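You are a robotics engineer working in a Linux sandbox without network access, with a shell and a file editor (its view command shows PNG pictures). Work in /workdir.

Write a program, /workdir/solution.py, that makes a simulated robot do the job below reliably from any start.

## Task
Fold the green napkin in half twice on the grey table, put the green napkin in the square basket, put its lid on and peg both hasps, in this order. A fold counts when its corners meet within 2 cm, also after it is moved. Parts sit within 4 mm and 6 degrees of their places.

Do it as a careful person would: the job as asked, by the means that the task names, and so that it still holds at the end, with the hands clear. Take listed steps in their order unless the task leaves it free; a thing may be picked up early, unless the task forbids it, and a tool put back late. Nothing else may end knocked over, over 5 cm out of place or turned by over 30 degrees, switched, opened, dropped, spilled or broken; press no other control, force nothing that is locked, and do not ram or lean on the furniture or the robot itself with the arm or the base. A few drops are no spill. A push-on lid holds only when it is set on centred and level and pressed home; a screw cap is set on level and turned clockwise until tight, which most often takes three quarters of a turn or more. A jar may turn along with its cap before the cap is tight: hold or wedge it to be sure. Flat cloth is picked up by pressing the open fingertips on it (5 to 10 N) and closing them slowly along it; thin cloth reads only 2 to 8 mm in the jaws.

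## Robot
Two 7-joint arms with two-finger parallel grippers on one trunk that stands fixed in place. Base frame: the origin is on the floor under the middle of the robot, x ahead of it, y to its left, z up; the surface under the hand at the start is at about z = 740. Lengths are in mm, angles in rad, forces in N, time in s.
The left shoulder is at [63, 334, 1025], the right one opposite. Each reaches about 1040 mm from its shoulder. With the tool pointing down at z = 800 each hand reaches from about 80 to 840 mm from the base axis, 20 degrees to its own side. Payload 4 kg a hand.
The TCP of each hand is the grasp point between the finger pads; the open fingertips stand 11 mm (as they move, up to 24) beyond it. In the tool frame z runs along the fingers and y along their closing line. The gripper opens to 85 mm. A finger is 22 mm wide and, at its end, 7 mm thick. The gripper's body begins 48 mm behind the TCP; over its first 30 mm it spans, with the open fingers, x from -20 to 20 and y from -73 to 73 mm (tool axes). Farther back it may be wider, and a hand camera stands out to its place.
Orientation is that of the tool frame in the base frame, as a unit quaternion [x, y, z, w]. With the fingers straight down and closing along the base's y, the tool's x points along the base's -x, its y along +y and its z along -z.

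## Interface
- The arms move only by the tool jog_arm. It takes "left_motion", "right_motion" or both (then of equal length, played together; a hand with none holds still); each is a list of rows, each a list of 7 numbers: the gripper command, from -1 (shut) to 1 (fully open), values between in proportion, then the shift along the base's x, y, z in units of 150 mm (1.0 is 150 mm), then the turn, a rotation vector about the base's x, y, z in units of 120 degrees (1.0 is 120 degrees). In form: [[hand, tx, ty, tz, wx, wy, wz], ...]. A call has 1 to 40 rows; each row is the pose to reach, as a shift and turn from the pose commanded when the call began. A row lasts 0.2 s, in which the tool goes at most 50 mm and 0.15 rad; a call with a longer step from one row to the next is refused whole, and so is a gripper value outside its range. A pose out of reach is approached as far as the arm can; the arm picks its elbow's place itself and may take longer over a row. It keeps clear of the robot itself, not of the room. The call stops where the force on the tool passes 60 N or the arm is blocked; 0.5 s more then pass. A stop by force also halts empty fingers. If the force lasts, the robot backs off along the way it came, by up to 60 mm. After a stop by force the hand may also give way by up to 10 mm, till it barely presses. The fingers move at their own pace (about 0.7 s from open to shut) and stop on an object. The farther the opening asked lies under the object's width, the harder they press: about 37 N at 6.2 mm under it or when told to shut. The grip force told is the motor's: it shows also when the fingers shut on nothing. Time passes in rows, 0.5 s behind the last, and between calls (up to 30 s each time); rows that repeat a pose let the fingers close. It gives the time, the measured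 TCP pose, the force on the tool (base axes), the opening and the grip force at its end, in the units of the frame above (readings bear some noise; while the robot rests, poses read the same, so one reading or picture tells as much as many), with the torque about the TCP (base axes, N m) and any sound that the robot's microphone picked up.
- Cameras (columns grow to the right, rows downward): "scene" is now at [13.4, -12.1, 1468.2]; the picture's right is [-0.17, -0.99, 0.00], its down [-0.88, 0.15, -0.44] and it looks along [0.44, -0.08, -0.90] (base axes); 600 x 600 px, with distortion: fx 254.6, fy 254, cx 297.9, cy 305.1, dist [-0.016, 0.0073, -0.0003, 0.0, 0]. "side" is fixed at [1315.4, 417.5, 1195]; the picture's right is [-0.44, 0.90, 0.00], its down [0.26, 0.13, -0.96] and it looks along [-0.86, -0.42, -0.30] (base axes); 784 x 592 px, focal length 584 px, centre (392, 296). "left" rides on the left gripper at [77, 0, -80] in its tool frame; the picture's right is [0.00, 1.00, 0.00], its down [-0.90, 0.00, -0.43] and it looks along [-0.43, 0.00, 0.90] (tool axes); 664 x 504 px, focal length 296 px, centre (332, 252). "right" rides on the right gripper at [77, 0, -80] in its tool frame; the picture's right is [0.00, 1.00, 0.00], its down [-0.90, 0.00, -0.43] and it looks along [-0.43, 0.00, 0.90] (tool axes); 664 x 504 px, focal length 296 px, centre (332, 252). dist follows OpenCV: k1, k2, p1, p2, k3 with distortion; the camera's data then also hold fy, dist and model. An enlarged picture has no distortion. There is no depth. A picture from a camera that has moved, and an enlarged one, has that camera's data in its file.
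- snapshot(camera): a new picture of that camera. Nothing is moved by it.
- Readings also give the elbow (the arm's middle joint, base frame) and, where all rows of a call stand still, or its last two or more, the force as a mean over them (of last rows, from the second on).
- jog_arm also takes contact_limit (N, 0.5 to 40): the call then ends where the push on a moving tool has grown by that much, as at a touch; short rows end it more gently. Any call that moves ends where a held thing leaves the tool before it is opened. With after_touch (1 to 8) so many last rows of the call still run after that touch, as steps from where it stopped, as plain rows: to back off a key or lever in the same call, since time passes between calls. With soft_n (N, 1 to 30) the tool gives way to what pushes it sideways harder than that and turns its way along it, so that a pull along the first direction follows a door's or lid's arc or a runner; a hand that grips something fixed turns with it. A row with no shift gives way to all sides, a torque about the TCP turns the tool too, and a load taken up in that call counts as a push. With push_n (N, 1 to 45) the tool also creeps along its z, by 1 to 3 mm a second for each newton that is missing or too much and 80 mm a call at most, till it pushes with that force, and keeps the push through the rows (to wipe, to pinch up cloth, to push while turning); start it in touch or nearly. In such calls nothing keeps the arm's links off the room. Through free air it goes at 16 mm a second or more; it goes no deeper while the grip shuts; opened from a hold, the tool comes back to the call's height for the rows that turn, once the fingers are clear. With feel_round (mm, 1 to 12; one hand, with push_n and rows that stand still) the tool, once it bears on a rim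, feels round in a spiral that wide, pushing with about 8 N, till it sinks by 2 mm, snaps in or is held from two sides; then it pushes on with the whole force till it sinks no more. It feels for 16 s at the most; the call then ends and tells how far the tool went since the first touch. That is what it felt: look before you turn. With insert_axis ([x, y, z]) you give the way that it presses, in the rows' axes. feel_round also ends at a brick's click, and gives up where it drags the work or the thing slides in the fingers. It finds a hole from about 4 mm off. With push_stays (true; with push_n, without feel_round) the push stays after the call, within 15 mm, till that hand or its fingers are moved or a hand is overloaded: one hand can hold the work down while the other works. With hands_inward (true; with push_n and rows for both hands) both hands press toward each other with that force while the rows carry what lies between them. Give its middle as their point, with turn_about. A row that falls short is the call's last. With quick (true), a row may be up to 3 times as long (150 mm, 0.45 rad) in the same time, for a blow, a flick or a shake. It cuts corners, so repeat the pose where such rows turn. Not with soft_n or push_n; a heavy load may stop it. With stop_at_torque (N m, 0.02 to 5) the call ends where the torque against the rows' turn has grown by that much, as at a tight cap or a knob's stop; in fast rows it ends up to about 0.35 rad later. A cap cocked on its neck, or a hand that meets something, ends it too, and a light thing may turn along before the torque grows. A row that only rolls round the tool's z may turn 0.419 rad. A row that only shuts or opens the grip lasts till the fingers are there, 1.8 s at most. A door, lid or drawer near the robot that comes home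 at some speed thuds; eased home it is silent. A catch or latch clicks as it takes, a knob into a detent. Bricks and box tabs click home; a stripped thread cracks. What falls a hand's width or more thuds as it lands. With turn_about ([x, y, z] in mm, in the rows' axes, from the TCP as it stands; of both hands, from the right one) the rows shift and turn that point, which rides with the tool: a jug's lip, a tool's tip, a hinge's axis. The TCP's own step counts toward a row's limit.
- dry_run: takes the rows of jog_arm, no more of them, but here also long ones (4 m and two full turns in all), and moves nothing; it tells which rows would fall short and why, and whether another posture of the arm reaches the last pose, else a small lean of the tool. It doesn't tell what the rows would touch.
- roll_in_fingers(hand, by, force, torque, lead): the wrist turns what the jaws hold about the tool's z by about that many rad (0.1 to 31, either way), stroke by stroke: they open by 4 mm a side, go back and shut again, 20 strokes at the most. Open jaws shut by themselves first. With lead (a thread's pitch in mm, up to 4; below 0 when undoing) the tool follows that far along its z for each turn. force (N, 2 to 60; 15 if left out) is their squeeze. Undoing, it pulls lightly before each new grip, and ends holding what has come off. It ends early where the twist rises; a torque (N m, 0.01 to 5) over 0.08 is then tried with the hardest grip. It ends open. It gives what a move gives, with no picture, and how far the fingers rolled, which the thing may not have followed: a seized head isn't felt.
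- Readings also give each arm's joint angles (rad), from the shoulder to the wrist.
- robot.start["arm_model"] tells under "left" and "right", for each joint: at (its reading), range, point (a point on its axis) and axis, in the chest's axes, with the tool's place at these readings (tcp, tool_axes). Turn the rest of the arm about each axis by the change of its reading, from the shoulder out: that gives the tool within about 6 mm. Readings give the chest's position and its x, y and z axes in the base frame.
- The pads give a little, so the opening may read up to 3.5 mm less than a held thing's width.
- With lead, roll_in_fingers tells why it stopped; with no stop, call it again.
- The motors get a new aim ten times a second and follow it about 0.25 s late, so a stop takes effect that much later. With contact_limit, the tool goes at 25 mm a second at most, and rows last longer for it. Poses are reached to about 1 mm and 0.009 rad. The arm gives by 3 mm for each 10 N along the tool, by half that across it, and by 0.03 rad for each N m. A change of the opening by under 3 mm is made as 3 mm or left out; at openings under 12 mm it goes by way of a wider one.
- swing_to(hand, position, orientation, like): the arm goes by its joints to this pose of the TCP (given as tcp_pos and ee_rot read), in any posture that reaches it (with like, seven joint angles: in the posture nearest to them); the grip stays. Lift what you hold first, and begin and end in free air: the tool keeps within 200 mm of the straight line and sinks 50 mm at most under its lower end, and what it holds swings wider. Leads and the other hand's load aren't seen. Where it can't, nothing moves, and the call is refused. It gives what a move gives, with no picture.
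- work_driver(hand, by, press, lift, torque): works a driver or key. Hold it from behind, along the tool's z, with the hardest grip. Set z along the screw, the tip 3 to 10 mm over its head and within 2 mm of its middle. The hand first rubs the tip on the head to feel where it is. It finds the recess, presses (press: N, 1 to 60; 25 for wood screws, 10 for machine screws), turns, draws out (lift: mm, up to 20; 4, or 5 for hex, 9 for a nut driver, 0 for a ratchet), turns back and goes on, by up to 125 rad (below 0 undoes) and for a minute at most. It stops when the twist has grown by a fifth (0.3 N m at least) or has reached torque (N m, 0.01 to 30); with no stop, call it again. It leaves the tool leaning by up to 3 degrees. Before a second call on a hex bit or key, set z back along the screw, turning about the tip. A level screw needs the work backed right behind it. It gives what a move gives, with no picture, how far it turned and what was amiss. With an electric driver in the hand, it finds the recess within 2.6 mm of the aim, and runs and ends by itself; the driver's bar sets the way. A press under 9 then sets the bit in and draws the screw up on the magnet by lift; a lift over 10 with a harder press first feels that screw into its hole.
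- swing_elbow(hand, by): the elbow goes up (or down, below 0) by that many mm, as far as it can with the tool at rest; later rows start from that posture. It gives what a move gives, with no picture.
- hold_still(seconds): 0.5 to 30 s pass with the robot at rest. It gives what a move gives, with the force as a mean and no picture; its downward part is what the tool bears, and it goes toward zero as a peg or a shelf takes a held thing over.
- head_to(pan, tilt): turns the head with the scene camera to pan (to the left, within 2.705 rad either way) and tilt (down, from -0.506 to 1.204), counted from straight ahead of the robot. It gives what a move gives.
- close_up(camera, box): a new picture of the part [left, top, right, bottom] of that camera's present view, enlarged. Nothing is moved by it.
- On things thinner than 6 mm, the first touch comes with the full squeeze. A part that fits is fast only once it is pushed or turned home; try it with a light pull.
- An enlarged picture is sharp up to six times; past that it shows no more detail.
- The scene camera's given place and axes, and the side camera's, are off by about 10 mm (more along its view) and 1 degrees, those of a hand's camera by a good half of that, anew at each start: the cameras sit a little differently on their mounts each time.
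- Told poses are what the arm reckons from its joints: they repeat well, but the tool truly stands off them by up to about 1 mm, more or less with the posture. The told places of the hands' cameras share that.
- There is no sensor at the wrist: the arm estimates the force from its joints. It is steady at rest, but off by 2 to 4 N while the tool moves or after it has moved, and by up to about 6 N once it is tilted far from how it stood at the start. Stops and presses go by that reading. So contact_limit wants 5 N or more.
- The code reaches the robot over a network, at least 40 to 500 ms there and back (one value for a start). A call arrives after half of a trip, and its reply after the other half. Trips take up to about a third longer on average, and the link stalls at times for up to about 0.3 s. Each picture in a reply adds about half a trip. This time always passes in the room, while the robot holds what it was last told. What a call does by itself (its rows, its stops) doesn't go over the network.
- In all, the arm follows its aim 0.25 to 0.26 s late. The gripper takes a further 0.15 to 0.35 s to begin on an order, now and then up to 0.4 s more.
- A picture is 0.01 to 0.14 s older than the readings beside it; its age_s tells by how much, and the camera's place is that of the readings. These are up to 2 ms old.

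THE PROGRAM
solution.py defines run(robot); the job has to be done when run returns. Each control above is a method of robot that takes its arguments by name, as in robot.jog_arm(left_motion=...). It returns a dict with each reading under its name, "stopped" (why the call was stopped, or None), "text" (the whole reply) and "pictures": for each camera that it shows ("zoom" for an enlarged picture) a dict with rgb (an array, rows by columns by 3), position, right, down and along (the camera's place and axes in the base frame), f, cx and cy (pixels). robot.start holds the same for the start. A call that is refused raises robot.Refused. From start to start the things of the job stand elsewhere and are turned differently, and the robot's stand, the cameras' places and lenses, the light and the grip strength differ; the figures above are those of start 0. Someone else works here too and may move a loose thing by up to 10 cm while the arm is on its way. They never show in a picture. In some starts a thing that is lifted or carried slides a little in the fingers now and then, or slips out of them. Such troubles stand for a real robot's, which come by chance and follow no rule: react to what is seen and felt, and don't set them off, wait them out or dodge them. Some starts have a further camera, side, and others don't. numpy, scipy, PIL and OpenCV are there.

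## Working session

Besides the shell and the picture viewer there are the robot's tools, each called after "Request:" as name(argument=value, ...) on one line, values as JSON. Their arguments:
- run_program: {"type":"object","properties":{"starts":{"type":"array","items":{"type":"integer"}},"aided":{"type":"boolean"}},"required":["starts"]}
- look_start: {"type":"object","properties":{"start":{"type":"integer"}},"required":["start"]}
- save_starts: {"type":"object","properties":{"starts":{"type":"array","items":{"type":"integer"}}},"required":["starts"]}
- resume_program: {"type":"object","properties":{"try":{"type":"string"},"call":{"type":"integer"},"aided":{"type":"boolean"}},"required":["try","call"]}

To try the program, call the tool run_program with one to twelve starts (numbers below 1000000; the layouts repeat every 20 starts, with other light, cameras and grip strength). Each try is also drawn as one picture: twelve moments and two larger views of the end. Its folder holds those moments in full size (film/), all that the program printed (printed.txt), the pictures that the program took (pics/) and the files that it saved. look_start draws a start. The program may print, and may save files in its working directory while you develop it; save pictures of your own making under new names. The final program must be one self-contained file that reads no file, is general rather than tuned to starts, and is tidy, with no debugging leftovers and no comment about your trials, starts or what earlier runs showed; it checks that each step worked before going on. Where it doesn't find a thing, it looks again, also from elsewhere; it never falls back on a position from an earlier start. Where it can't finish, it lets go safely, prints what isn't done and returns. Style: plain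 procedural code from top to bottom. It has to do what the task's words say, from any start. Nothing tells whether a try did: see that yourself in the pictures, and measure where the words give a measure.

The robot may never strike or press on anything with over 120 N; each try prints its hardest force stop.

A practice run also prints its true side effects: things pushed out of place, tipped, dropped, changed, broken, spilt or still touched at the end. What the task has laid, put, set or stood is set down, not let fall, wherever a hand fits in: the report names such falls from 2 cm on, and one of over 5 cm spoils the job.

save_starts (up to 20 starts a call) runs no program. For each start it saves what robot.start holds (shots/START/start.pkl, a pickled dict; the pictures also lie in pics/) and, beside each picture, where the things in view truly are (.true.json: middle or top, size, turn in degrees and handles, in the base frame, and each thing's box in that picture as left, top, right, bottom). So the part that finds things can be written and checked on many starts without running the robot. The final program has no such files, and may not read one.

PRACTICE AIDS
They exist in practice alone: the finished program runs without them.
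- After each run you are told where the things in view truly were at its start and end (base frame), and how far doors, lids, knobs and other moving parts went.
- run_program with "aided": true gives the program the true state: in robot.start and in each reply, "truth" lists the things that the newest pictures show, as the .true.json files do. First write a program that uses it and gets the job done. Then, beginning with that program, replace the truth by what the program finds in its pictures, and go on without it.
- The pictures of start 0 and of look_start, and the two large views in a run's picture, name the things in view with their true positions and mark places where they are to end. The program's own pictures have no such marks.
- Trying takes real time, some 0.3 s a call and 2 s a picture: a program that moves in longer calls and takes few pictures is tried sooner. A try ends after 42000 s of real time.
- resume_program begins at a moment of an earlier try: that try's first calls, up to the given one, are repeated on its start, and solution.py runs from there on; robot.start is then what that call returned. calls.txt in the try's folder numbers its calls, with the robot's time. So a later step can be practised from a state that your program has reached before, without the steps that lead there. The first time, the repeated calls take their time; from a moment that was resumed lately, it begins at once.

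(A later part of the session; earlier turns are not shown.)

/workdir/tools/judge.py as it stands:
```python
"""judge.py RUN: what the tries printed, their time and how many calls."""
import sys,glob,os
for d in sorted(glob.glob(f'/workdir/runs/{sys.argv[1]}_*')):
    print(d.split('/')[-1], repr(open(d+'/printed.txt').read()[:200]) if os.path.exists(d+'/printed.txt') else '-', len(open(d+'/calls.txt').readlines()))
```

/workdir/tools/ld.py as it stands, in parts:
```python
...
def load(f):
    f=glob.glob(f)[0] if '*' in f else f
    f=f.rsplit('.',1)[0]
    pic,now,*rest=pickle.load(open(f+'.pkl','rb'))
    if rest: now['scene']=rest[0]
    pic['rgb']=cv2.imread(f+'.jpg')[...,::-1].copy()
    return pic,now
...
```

```bash
cd /workdir && cmp solution.py final_084.py && echo same; python tools/judge.py 085; python - <<'EOF'
import numpy as np
R={4716:([[616,-123,755],[613,-118,749],[622,-125,751],[623,-128,751]],(528,-202),(528,-206,-93),(528,-205,87),[(392,-200),(663,-211)]),
9137:([[573,-176,754],[571,-172,750],[573,-178,750],[577,-181,750]],(477,-249),(477,-252,-96),(477,-253,83),[(342,-238),(611,-268)]),
15258:([[662,-190,754],[659,-188,752],[656,-183,752],[660,-192,748]],(570,-264),(570,-274,-93),(570,-274,-93),[(434,-268),(704,-280)]),
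23379:([[655,-383,753],[657,-378,752],[663,-384,753],[662,-389,751]],(564,-446),(555,-453,-99),(555,-452,-99),[(689,-474),(421,-432)]),
31400:([[614,-229,751],[605,-228,748],[614,-228,748],[616,-231,747]],(550,-334),(550,-338,-77),(550,-338,-77),[(418,-368),(682,-308)]),
47521:([[641,-181,750],[640,-174,750],[646,-177,749],[650,-180,749]],(571,-274),(570,-276,-82),(569,-276,98),[(436,-294),(703,-258)]),
58642:([[562,-280,750],[561,-278,747],[567,-284,747],[567,-286,746]],(474,-359),(475,-363,178),(475,-363,-2),[(480,-228),(470,-498)]),
69763:([[580,-188,751],[571,-184,748],[582,-188,746],[583,-190,746]],(500,-276),(499,-283,-86),(499,-283,-86),[(633,-273),(365,-294)]),
70816:([[619,-122,751],[615,-119,751],[620,-123,750],[621,-124,750]],(528,-202),(526,-205,-92),(525,-206,88),[(390,-199),(660,-211)]),
81937:([[574,-175,754],[570,-171,752],[573,-174,751],[575,-174,751]],(477,-249),(477,-252,-96),(478,-252,84),[(612,-267),(343,-237)]),
92058:([[654,-180,753],[653,-176,748],[661,-180,749],[667,-186,746]],(570,-264),(570,-267,-91),(570,-266,-91),[(435,-264),(705,-269)]),
103179:([[666,-382,751],[664,-376,749],[665,-378,748],[666,-381,748]],(564,-446),(566,-452,-98),(566,-452,-98),[(432,-433),(700,-470)])}
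for s,(c,b0,b,l,p) in R.items():
    c=np.array(c,float); a=np.radians(b[2]+90); u=np.array([np.cos(a),np.sin(a)]); H=[np.array(b[:2])+k*135*u for k in (-1,1)]
    print(s,'corners %.0f'%np.linalg.norm(c[:,None]-c,axis=-1).max(),'basket moved %.0f'%np.hypot(b[0]-b0[0],b[1]-b0[1]),'lid %.1f mm %d deg'%(np.hypot(b[0]-l[0],b[1]-l[1]),(b[2]-l[2]+90)%180-90),'pegs',['%.1f'%min(np.linalg.norm(h-q) for h in H) for q in p])
EOF
sed -n '20,34p' runs/085_start23379/calls.txt | cut -c1-220; cat runs/08[45]_*/calls.txt | sed -E 's/[0-9.]+//g' | cut -c1-140 | sort | uniq -c | sort -rn | head -30
```

```text
same
085_start103179 '' 248
085_start15258 '' 181
085_start23379 '' 361
085_start31400 '' 193
085_start4716 '' 223
085_start47521 '' 178
085_start58642 '' 243
085_start69763 '' 195
085_start70816 '' 219
085_start81937 '' 276
085_start9137 '' 199
085_start92058 '' 208
4716 corners 14 basket moved 4 lid 1.0 mm 0 deg pegs ['1.6', '2.1']
9137 corners 11 basket moved 3 lid 1.0 mm 1 deg pegs ['0.7', '1.9']
15258 corners 11 basket moved 10 lid 0.0 mm 0 deg pegs ['1.6', '1.3']
23379 corners 12 basket moved 11 lid 1.0 mm 0 deg pegs ['0.7', '0.7']
31400 corners 11 basket moved 4 lid 0.0 mm 0 deg pegs ['0.6', '0.6']
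47521 corners 12 basket moved 2 lid 1.0 mm 0 deg pegs ['0.8', '1.0']
58642 corners 10 basket moved 4 lid 0.0 mm 0 deg pegs ['0.3', '0.3']
69763 corners 14 basket moved 7 lid 0.0 mm 0 deg pegs ['0.9', '1.7']
70816 corners 8 basket moved 4 lid 1.4 mm 0 deg pegs ['1.7', '1.6']
81937 corners 6 basket moved 3 lid 1.0 mm 0 deg pegs ['1.2', '0.9']
92058 corners 17 basket moved 3 lid 1.0 mm 0 deg pegs ['0.6', '0.4']
103179 corners 7 basket moved 6 lid 0.0 mm 0 deg pegs ['0.4', '0.8']
20 29.4 s snapshot
21 31.5 s jog_arm
22 31.6 s snapshot
23 34.8 s jog_arm
24 34.9 s snapshot
25 36.6 s jog_arm
26 36.7 s snapshot
27 38.7 s jog_arm
28 43.6 s jog_arm
29 45.5 s jog_arm
30 47.7 s jog_arm
31 49.8 s jog_arm
32 51.8 s jog_arm
33 53.5 s jog_arm
34 53.6 s snapshot
   3838   s jog_arm
   1375   s snapshot
     92   s swing_to
```

View /workdir/runs/085_start23379/film.png

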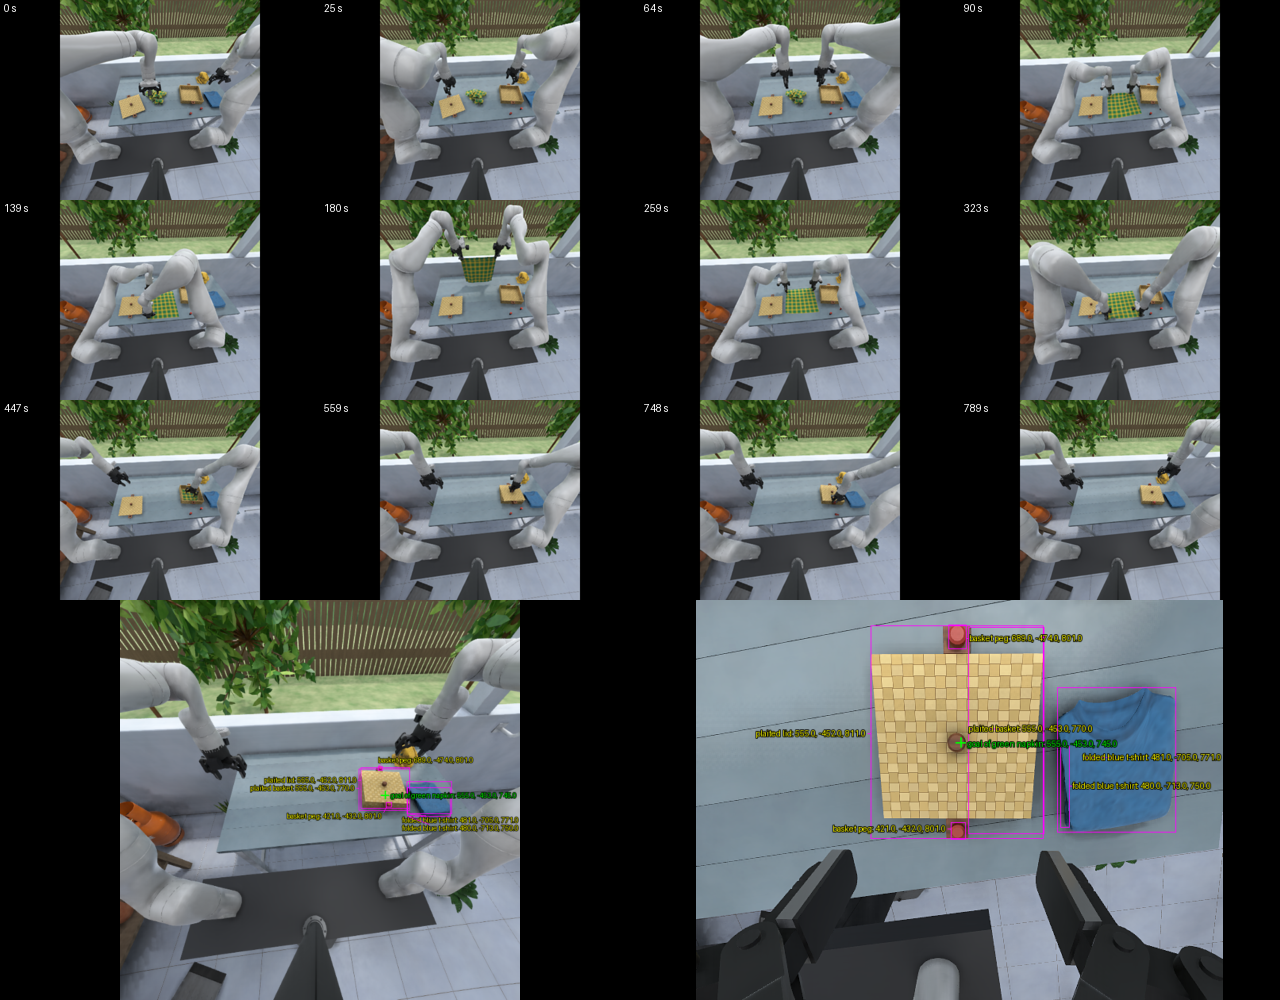

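```bash
cd /workdir && ls runs/085_start23379/pics | tail -8; python - <<'EOF'
import glob,cv2,numpy as np,re
d='/workdir/runs/085_start23379'
T=[float(l.split()[1]) for l in open(d+'/calls.txt') if 'snapshot' in l]
F=[f for f in sorted(glob.glob(d+'/pics/*.png')+glob.glob(d+'/pics/*.jpg')) if not f.split('/')[-1].startswith('000')]
print(len(T),len(F))
ims=[]
for t,f in zip(T[-len(F):],F):
    if t>450:
        im=cv2.resize(cv2.imread(f)[:400,60:604],(218,160),interpolation=cv2.INTER_AREA); cv2.putText(im,'%d %s'%(t,f.split('_')[-1][0]),(3,14),0,0.5,(0,0,255),2); ims.append(im)
ims+=[np.zeros_like(ims[0])]*(-len(ims)%7)
cv2.imwrite('/workdir/v/a.jpg',np.vstack([np.hstack(ims[i:i+7]) for i in range(0,len(ims),7)]))
EOF
```

```text
396_right.json
396_right.png
398_right.json
398_right.png
400_right.json
400_right.png
409_right.json
409_right.png
83 83
```

View /workdir/v/a.jpg

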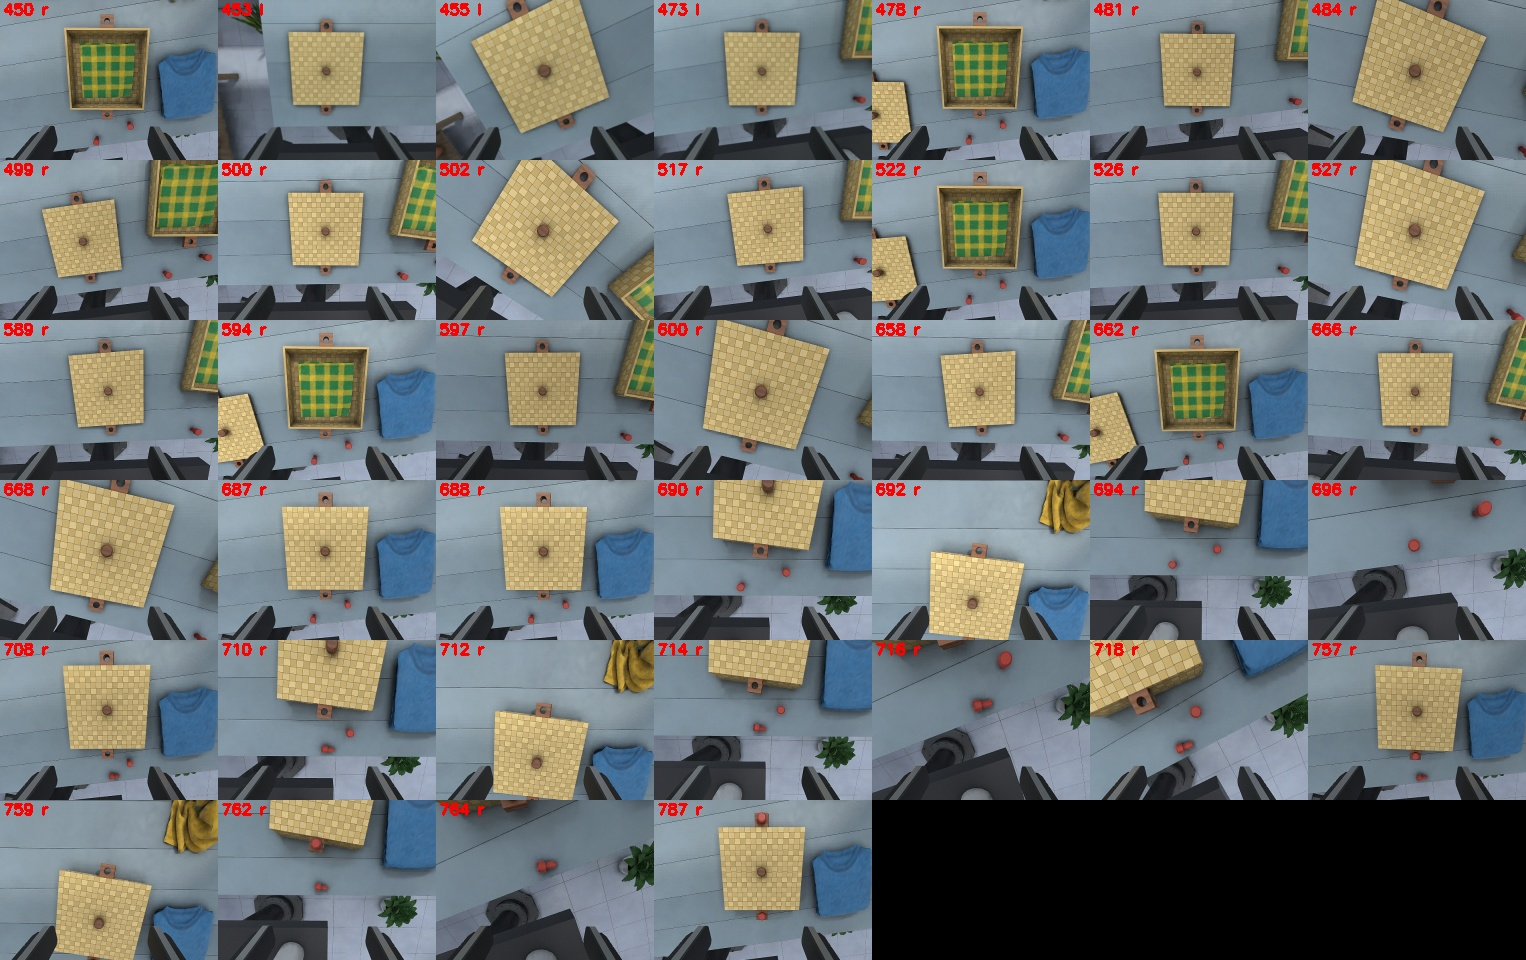

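```bash
cd /workdir && cat runs/085_start23379/pics/409_right.json | head -c 500; echo; python - <<'EOF'
import glob,json,numpy as np
for d in sorted(glob.glob('/workdir/runs/08[45]_*')):
    T=[float(l.split()[1]) for l in open(d+'/calls.txt') if 'snapshot' in l]
    F=[f for f in sorted(glob.glob(d+'/pics/*.json')) if not f.split('/')[-1].startswith('000') and 'true' not in f]
    s=''
    for t,f in list(zip(T,F))[10:]:
        j=json.load(open(f)); z=j['position'][2]; h=f.split('_')[-1][0]
        k=min({'K':1033.5,'P':1023.5,'F':1093.5,'.':1168.5,'h':1113.5,'p':1133.5,'s':1130.0}.items(),key=lambda kv:abs(kv[1]-z))
        if abs(j['right'][0])>0.97 and 1100<z<1140: k=('s',z)
        c=k[0] if abs(k[1]-z)<12 else '?'
        s+= c.lower() if (c=='K' and h=='l') else c
    print(d.split('start')[1].rjust(6),s.replace('ss','S'))
EOF
```

```text
{"position": [557.0, -452.6, 1168.5], "right": [-0.1609, -0.987, -0.0052], "down": [-0.9582, 0.155, 0.2405], "along": [-0.2365, 0.0437, -0.9707], "f": 295.7, "cx": 332.0, "cy": 252.0, "age_s": 0.046}
   224 .p.k.SSSSSSF.S...k..k...K..hhpP.hhpPP.hpP.
   225 .p.k.SSSSSSSSF.S...k...K..hhpP.hpP.
   226 .p.k.SSSSSF.S...k...K...K..hhpP.hpP.
   227 .p.k.SSSSSF.S...k...K..hhpP.hpP.
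   228 .p.k.SSSSF.S...k..k..k...K..hhp?PP.hp?P?.
   229 .p.SSSSSSF.S...k...K..hhpP.hpP.
   230 .s.k.SSSSSSSF.S...k...K..hhsP.hsP.
   231 .p.k.k.SSSSSSSF.S...k...K....K..hhpP.hp???.
   232 .p.k.SSSSSF.S...k...K..hhsP.hpP.
   233 .p.k.SSSSSSSSSF.S...k...K..hhpP.hpP.
   234 .p.k.SSSSSSSSF.S...k...K..hhpP.hpP.
   235 .p.k.SSSSSSSSSSSSSSSF.S...k..k..k...K..hhpP.hpP.
103179 .p.k.SSSSSSSSF.S...k...K.....K...K..hhpP.hpP.
 15258 .p.k.SSSSSF.S...k...K..hhpP.hpP.
 23379 .p.k.SSSSSSSSSSSSF.S...k...K..K...K...K...K..hhpP.hhpPP.hpP.
 31400 .p.k.SSSSSSSF.S...k...K..hhpP.hpP.
  4716 .p.P.SSSSSSSF.S...P...K..hhpP.hp?.hpP.hpP.
 47521 .p.k.SSSSSF.S...k...K..hhpP.hpP.
 58642 .p.k.SSSSSSSSF.S...k...K..hhp?.hpP.hpP.hpP.
 69763 .p.k.SSSSF.S...k...K..hhp???.hhp?PP.hp???.
 70816 .p.k.SSSSSSSSF.S...k...K..hhpP.hp?PP.
 81937 .p.k.SSSSSSSF.S...k...K..hhp???.hhp???.hp???.hpF.hppppFF.hpP.
  9137 .p.k.SSSSSSF.S...k...K..hhp?.hp???.
 92058 .s.k.SSSSSSSF.S...k...P..hhsP.hs?.
```

```bash
cd /workdir && cat > /tmp/sheet.py <<'EOF'
import glob,cv2,json,sys,numpy as np
def pics(run,s):
    d=f'/workdir/runs/{run}_start{s}'
    T=[float(l.split()[1]) for l in open(d+'/calls.txt') if 'snapshot' in l]
    F=[f for f in sorted(glob.glob(d+'/pics/*.png')) if not f.split('/')[-1].startswith('000')]
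    return [(t,f,json.load(open(f[:-3]+'json'))['position'][2]) for t,f in zip(T,F)]
def sheet(rows,out,n=8):
    R=[]
    for s,L in rows:
        ims=[]
        for t,f,z in L:
            im=cv2.resize(cv2.imread(f)[:420,100:564],(200,181),interpolation=cv2.INTER_AREA); cv2.putText(im,'%s: %d'%(s,t),(3,14),0,0.5,(0,0,255),2); ims.append(im)
        ims+=[np.zeros_like(ims[0])]*(-len(ims)%n)
        R+=[np.hstack(ims[i:i+n]) for i in range(0,len(ims),n)]
    cv2.imwrite(out,np.vstack(R))
top=lambda L:[p for p in L if abs(p[2]-1168.5)<8]
sheet([(81937,pics('085',81937)[-32:][1::2])]+[(s,top(pics(r,s))[-k:]) for r,s,k in (('084',224,4),('085',4716,5),('085',58642,5),('085',69763,4))],'/workdir/v/a.jpg')
sheet([(s,top(pics(r,s))[-k:-3][-8:]) for r,s,k in (('084',226,11),('084',228,14),('084',231,12),('084',235,14),('085',103179,16))],'/workdir/v/b.jpg')
EOF
python /tmp/sheet.py
```

```text
(no output)
```

View /workdir/v/a.jpg

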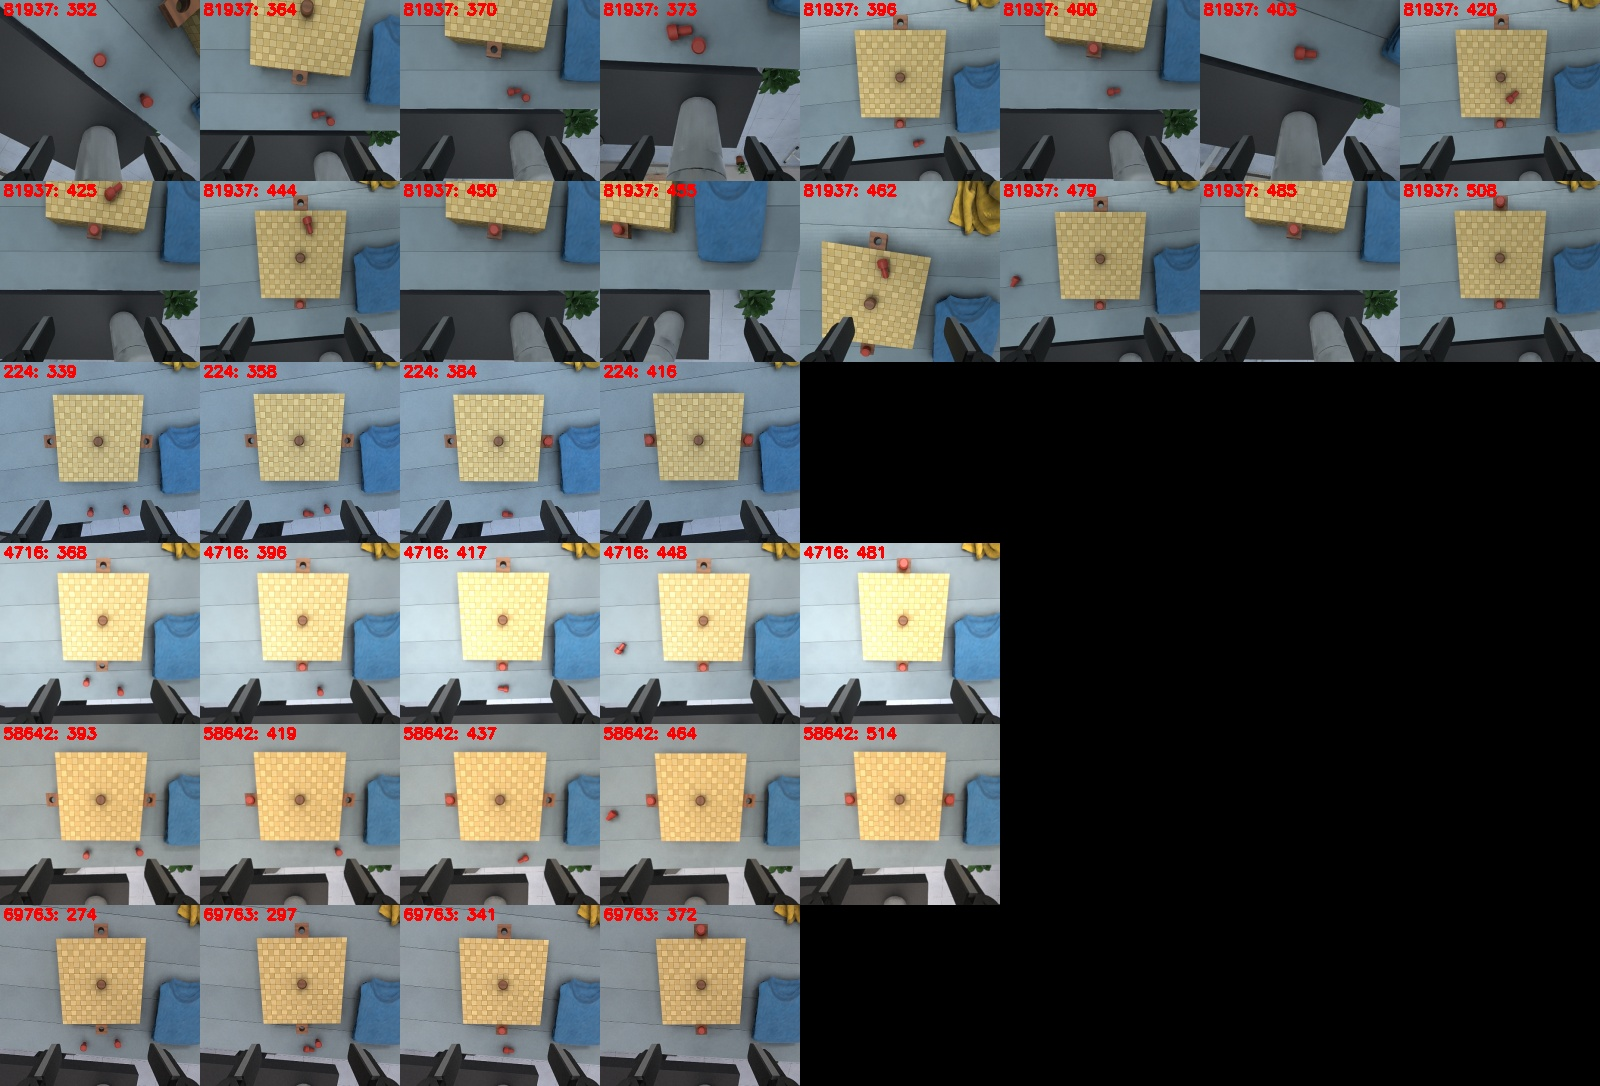

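View /workdir/v/b.jpg

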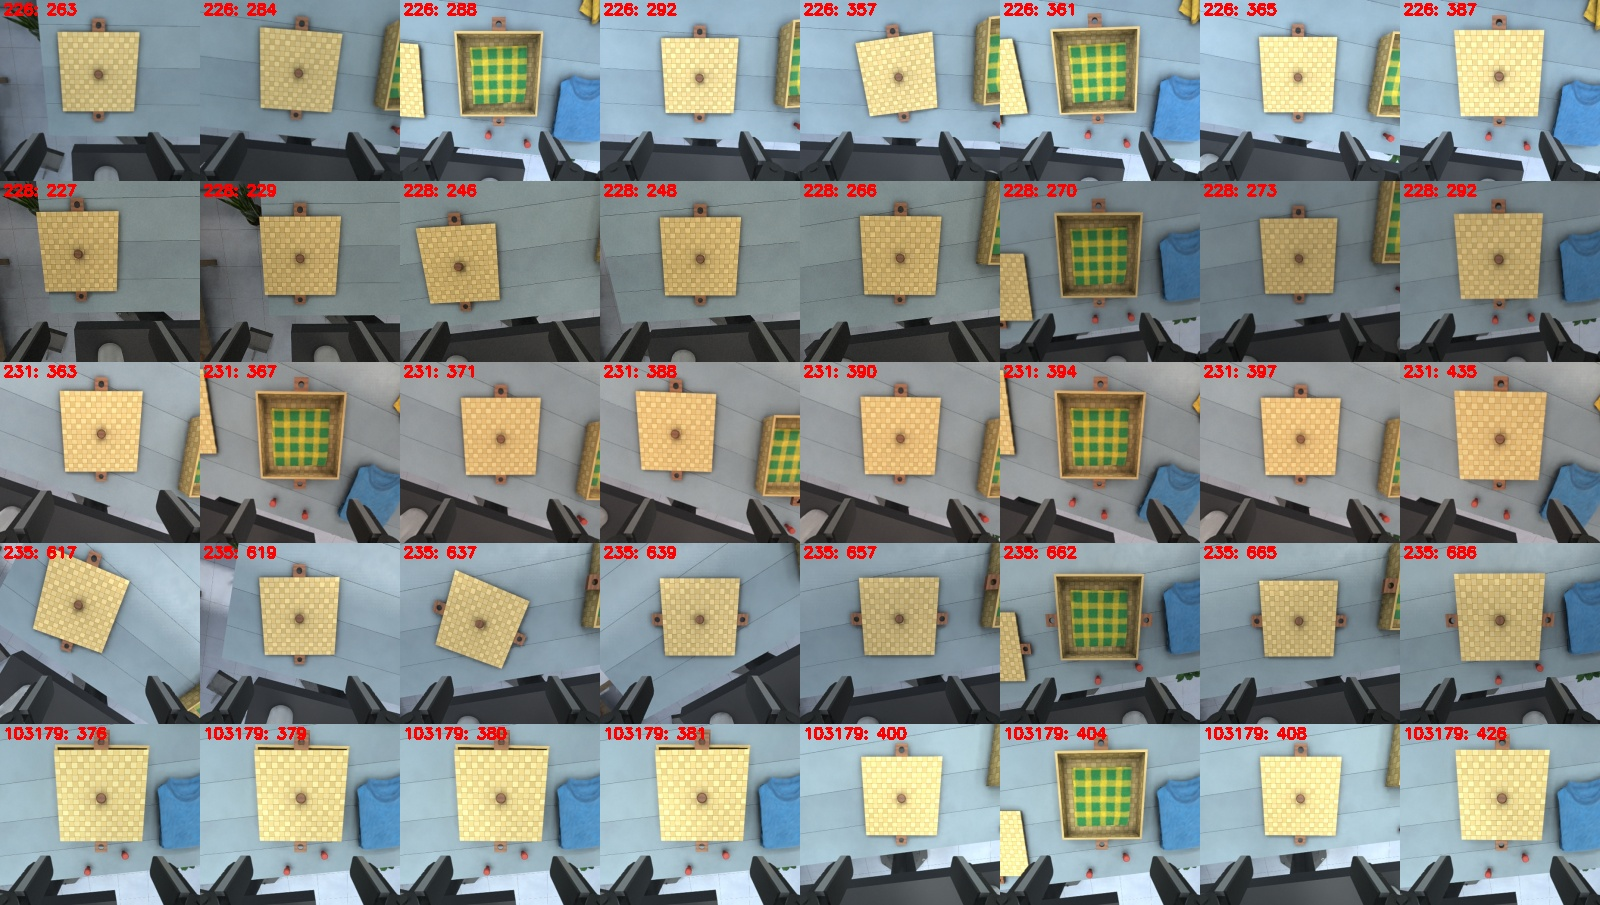

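```bash
cd /workdir && python - <<'EOF'
import glob,re,numpy as np
ok=[];n=0
for d in sorted(glob.glob('/workdir/runs/08[0-3]_*')):
    L=list(open(d+'/log.txt'))
    for i,l in enumerate(L):
        m=re.match(r'\s*(\d+) (peg|knob) ',l)
        if not m: continue
        nxt=[]
        for x in L[i+1:]:
            if re.match(r'\s*\d+ (LOCATE|peg|knob|KNOB)',x): break
            nxt.append(x)
        lost=[x for x in nxt if 'left the tool' in x]
        w=re.search(r'w([\d.]+) g(\d+)',l)
        if lost: print(d.split('/')[-1],m[2],'grip w%s g%s'%w.groups(),'F',re.search(r'F(\S+)',l)[1],'after %ds'%(int(lost[0].split()[0])-int(m[1])),re.sub(r'.*stopped in ','',lost[0])[:60].strip())
        elif m[2]=='peg': ok.append((float(w[1]),int(w[2])))
ok=np.array(ok); print('peg carries without loss',len(ok),'width',np.percentile(ok[:,0],[0,50,100]),'force',np.percentile(ok[:,1],[0,50,100]))
EOF
```

```text
080_start123 knob grip w25.8 g21 F [0,-2,2] after 2s row 6 (right hand): the held thing left the tool; the comman
081_start146 knob grip w25.9 g35 F [0,-1,-1] after 2s row 4 (left hand): the held thing left the tool; the command
081_start156 knob grip w25.5 g20 F [0,2,3] after 2s row 5 (right hand): the held thing left the tool; the comman
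082_start202 knob grip w25.7 g22 F [0,-2,1] after 1s row 5 (left hand): the held thing left the tool; the command
082_start204 knob grip w25.4 g28 F [1,0,-3] after 2s row 4 (right hand): the held thing left the tool; the comman
082_start205 knob grip w25.5 g38 F [0,-1,1] after 2s row 8 (left hand): the held thing left the tool; the command
082_start205 knob grip w25.5 g38 F [-1,-2,0] after 2s row 7 (right hand): the held thing left the tool; the comman
082_start211 knob grip w25.5 g37 F [1,0,0] after 2s row 4 (right hand): the held thing left the tool; the comman
083_start216 knob grip w25.6 g41 F [1,1,0] after 2s row 7 (right hand): the held thing left the tool; the comman
083_start216 knob grip w26.0 g41 F [1,0,-2] after 2s row 4 (right hand): the held thing left the tool; the comman
083_start223 knob grip w26.0 g24 F [2,-1,-1] after 2s row 4 (right hand): the held thing left the tool; the comman
peg carries without loss 108 width [ 0.  22.8 40.6] force [16. 28. 44.]
```

```bash
cd /workdir && python - <<'EOF'
import glob,re,numpy as np
for d in sorted(glob.glob('/workdir/runs/08[0-3]_*')):
    L=[l.rstrip() for l in open(d+'/log.txt')]
    P=[i for i,l in enumerate(L) if re.match(r'\s*\d+ PEG ',l)]
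    if len(P)>2:
        print('==',d.split('/')[-1])
        for l in L[P[0]:]:
            if re.match(r'\s*\d+ (PEG |peg |## over|touch|stopped.*left the)',l):
                print(re.sub(r'wall=\d+ | q7.*| cam \S+| p\d+|stopped stopped in |; the comm.*','',l)[:125])
EOF
```

```text
== 081_start139
 395 PEG [318.5,-372.9] shank [0,0] T [319,-372,760] 2/0 [364,-504,760] 4/0
 404 peg r [320.3,-373.0,786.6] F[0,0,2] w0.0 g35
 425 PEG [363.6,-504.5] shank [0,0] T [360,-452,750] -22/79 [364,-504,760] 4/0
 434 peg r [362.8,-503.6,787.2] F[-1,0,2] w22.4 g44
 436 ## overhole 85.1/22.4 T [360,-452,750] -22/79 [430,-429,834] -5/0
 439 touch -3.2 r [429.0,-429.2,829.0] F[0,-1,2] w22.4 g44
 452 PEG [356.3,-444.0] shank [13,-24] T [360,-452,750] -22/79 [430,-430,801] -5/0
 462 peg r [365.0,-453.1,769.0] F[0,-2,0] w40.6 g44
 465 ## overhole 85.1/40.6 T [444,-159,783] -27/81 [430,-430,801] -5/0
 468 touch -3.6 r [447.8,-157.3,769.0] F[0,-1,1] w40.6 g44
 485 PEG [440.9,-152.0] shank [11,-25] T [445,-160,750] -22/79 [430,-430,801] -5/0
 496 peg r [437.1,-141.9,766.0] F[-3,-2,1] w22.4 g44
 502 ## overhole 85.1/22.4 T [697,-466,838] -33/0 [430,-430,801] -5/0
 505 touch 10.7 r [701.3,-455.4,840.5] F[-2,0,2] w22.4 g44
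== 081_start150
 359 PEG [341.1,-286.4] shank [0,0] T [340,-286,760] -11/0 [325,-434,760] -11/0
 367 peg r [340.8,-286.0,787.6] F[0,0,0] w0.0 g28
 383 PEG [395.1,-314.1] shank [24,-13] T [403,-318,750] -25/79 [325,-434,760] -11/0
 393 peg r [397.1,-315.8,769.4] F[-1,0,-1] w22.7 g36
 396 ## overhole 85.3/22.7 T [448,-43,782] -39/80 [325,-434,760] -11/0
 399 touch -4.0 r [444.6,-42.1,768.9] F[-1,-1,0] w22.7 g37
 419 PEG [441.2,-39.6] shank [20,-19] T [448,-45,750] -40/79 [325,-434,760] -11/0
 430 peg r [434.8,-31.0,766.2] F[-3,0,-1] w22.4 g37
 434 ## overhole 85.3/22.4 T [433,-358,836] 12/1 [325,-434,760] -11/0
 438 touch 2.3 r [445.7,-357.3,831.3] F[1,1,2] w22.4 g36
 472 PEG [325.5,-435.3] shank [0,0] T [434,-357,801] 9/0 [325,-434,760] -11/0
 480 peg r [325.4,-435.4,787.1] F[0,1,-2] w22.7 g37
 484 ## overhole 85.3/22.7 T [434,-357,801] 9/0 [697,-300,834] 7/1
 487 touch -2.7 r [697.2,-299.4,829.1] F[-1,-1,0] w22.7 g37
== 081_start177
 654 PEG [222.4,-201.0] shank [0,0] T [222,-201,760] -10/0 [221,-326,760] -13/0
 661 peg r [226.1,-197.8,786.5] F[0,0,0] w0.0 g27
 680 PEG [304.3,-160.6] shank [25,12] T [312,-156,750] 20/79 [221,-326,760] -13/0
 688 peg r [307.2,-159.3,768.5] F[1,0,-1] w22.4 g36
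 692 ## overhole 85.2/22.4 T [446,34,783] -52/79 [221,-326,760] -13/0
 695 touch -4.2 r [441.4,37.7,768.5] F[0,0,0] w22.4 g36
 714 PEG [439.0,38.9] shank [19,-20] T [445,33,750] -53/79 [221,-326,760] -13/0
 724 peg r [432.4,47.1,765.6] F[0,0,0] w22.4 g36
 729 ## overhole 85.2/22.4 T [341,-234,837] -16/1 [221,-326,760] -13/0
 731 touch 11.1 r [353.5,-231.1,840.2] F[1,-1,-1] w22.4 g36
 754 PEG [219.6,-326.2] shank [0,0] T [342,-235,801] -16/0 [221,-326,760] -13/0
 761 peg r [226.5,-328.6,785.5] F[-1,0,-1] w22.4 g36
 765 ## overhole 85.2/22.4 T [342,-235,801] -16/0 [611,-265,834] 21/0
 767 touch 11.8 r [616.3,-264.9,842.1] F[-1,0,-2] w22.4 g36
== 082_start200
 322 PEG [316.6,-258.2] shank [0,0] T [317,-258,760] -16/0 [328,-425,760] 2/0
 328 peg r [317.6,-258.5,786.4] F[-1,1,1] w22.5 g21
 331 ## overhole 84.8/22.5 T [419,-368,834] -42/1 [328,-425,760] 2/0
 333 touch -2.4 r [419.7,-366.7,828.8] F[0,1,2] w22.5 g21
 344 PEG [327.8,-424.8] shank [0,0] T [419,-367,801] -42/0 [328,-425,760] 2/0
 350 peg r [328.5,-424.5,787.1] F[-1,0,1] w0.0 g17
 361 PEG [375.8,-490.5] shank [16,-22] T [419,-367,801] -42/0 [381,-498,750] -37/79
 368 peg r [377.6,-494.0,768.5] F[-1,0,1] w22.5 g20
 372 ## overhole 84.8/22.5 T [419,-367,801] -42/0 [447,-54,784] -38/79
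 374 touch -4.2 r [444.5,-51.4,768.3] F[-1,-1,1] w22.5 g21
 387 PEG [441.9,-48.5] shank [16,-22] T [419,-367,801] -42/0 [448,-55,750] -38/79
 396 peg r [435.5,-39.9,765.5] F[2,1,0] w22.5 g21
 402 ## overhole 84.8/22.5 T [419,-367,801] -42/0 [683,-308,836] -55/1
 404 touch 1.4 r [686.9,-297.3,830.8] F[1,2,3] w22.5 g20
== 082_start204
 384 PEG [333.1,-222.0] shank [0,0] T [333,-222,760] -15/0 [326,-348,760] 18/0
 392 peg r [332.3,-222.1,786.9] F[0,0,-3] w0.0 g22
 410 PEG [325.8,-347.4] shank [0,0] T [323,-310,750] -28/79 [326,-348,760] 18/0
 418 peg r [325.7,-347.7,787.0] F[0,0,-3] w22.6 g28
 420 ## overhole 85.0/22.6 T [323,-310,750] -28/79 [556,-413,834] 6/1
 423 touch -2.9 r [555.0,-413.0,829.1] F[0,0,-2] w22.6 g28
 436 PEG [325.5,-300.6] shank [-2,-28] T [323,-310,750] -28/79 [555,-413,801] 5/0
 447 peg r [325.4,-290.8,765.5] F[-1,0,-2] w22.6 g28
 453 ## overhole 85.0/22.6 T [588,-144,837] -43/1 [555,-413,801] 5/0
 456 touch 1.9 r [594.7,-135.4,831.4] F[0,0,0] w22.6 g28
== 082_start206
 473 PEG [305.7,-303.3] shank [0,0] T [306,-303,760] -25/0 [287,-444,760] 1/0
 479 peg r [308.3,-303.4,787.2] F[1,1,0] w22.8 g21
 482 ## overhole 85.2/22.8 T [370,-332,834] -25/0 [287,-444,760] 1/0
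 483 touch 13.5 r [371.8,-331.6,845.7] F[0,1,0] w22.8 g21
 506 PEG [287.2,-443.5] shank [0,0] T [368,-332,801] -27/0 [287,-444,760] 1/0
 512 peg r [289.5,-443.7,787.0] F[1,1,0] w0.0 g17
 523 PEG [368.7,-436.6] shank [27,0] T [368,-332,801] -27/0 [378,-437,751] 4/82
 531 peg r [371.9,-437.5,768.7] F[2,2,0] w22.8 g21
 535 ## overhole 85.2/22.8 T [368,-332,801] -27/0 [447,-31,784] -50/81
 538 touch -4.0 r [441.0,-26.8,768.6] F[2,2,1] w22.8 g21
 552 PEG [439.2,-24.5] shank [17,-22] T [368,-332,801] -27/0 [445,-32,750] -50/79
 561 peg r [433.7,-15.8,766.2] F[2,3,2] w22.8 g21
 565 ## overhole 85.2/22.8 T [368,-332,801] -27/0 [637,-296,836] -35/0
 567 touch 11.6 r [646.1,-303.0,841.4] F[0,1,0] w22.8 g21
== 082_start207
 331 PEG [308.5,-307.5] shank [1,0] T [310,-307,760] -37/0 [286,-498,760] 2/0
 338 peg r [311.5,-306.8,786.7] F[0,0,-1] w0.0 g16
 354 PEG [303.5,-373.6] shank [-3,-28] T [302,-383,752] 85/90 [286,-498,760] 2/0
 362 peg r [308.8,-385.4,768.1] F[0,1,1] w40.5 g22
 366 ## overhole 85.3/40.5 T [440,-74,784] -49/87 [286,-498,760] 2/0
 369 touch -3.7 r [445.3,-70.8,768.1] F[1,1,1] w40.5 g22
 386 PEG [431.7,-71.6] shank [16,-23] T [438,-78,750] -43/79 [286,-498,760] 2/0
 397 peg r [425.0,-62.9,765.3] F[1,2,0] w22.7 g22
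 402 ## overhole 85.3/22.7 T [502,-231,836] 49/1 [286,-498,760] 2/0
 404 touch 1.6 r [513.2,-229.2,831.4] F[0,0,2] w22.7 g22
 418 PEG [285.4,-497.7] shank [0,0] T [503,-231,801] 47/0 [286,-498,760] 2/0
 425 peg r [285.3,-497.3,787.3] F[0,1,0] w22.7 g22
 427 ## overhole 85.3/22.7 T [503,-231,801] 47/0 [492,-500,834] 19/1
 430 touch -2.8 r [490.5,-499.3,829.3] F[0,0,1] w22.7 g22
== 082_start208
 314 PEG [292.6,-280.7] shank [0,0] T [292,-280,760] -16/0 [281,-406,760] 7/0
 322 peg r [295.4,-280.7,786.8] F[0,-1,2] w22.7 g28
 324 ## overhole 85.1/22.7 T [363,-307,834] -7/0 [281,-406,760] 7/0
 327 touch -1.7 r [367.3,-306.2,830.2] F[-1,0,3] w22.7 g29
 340 PEG [281.9,-406.5] shank [0,0] T [364,-307,801] -4/0 [281,-406,760] 7/0
 346 peg r [283.8,-407.5,787.1] F[0,-1,2] w0.0 g23
 358 PEG [297.4,-318.9] shank [6,27] T [364,-307,801] -4/0 [297,-310,750] 43/79
 370 peg r [294.1,-329.3,765.7] F[-4,2,3] w22.7 g29
 375 ## overhole 85.1/22.7 T [364,-307,801] -4/0 [631,-347,836] 59/2
 378 touch 1.2 r [640.2,-354.0,831.0] F[-3,2,4] w22.4 g29
```

```bash
cd /workdir && cmp solution.py runs/085_start81937/solution.py && cmp solution.py runs/084_start224/solution.py && echo "identical to the tested file"; grep -nE "open\(|pickle|truth|imwrite|imread|#D|\blog\(|time\.|\bside\"|trial" solution.py; grep -n "print(\|^import\|^from" solution.py; wc -l solution.py
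```

```text
identical to the tested file
5:import itertools
6:import re
8:import cv2
9:import numpy as np
10:from scipy.ndimage import map_coordinates
11:from scipy.optimize import least_squares
12:from scipy.spatial.transform import Rotation
1247:        print(f"Stopped: {reason}. Not done: {', '.join(name for name, _ in steps)}.")
1248 solution.py
```

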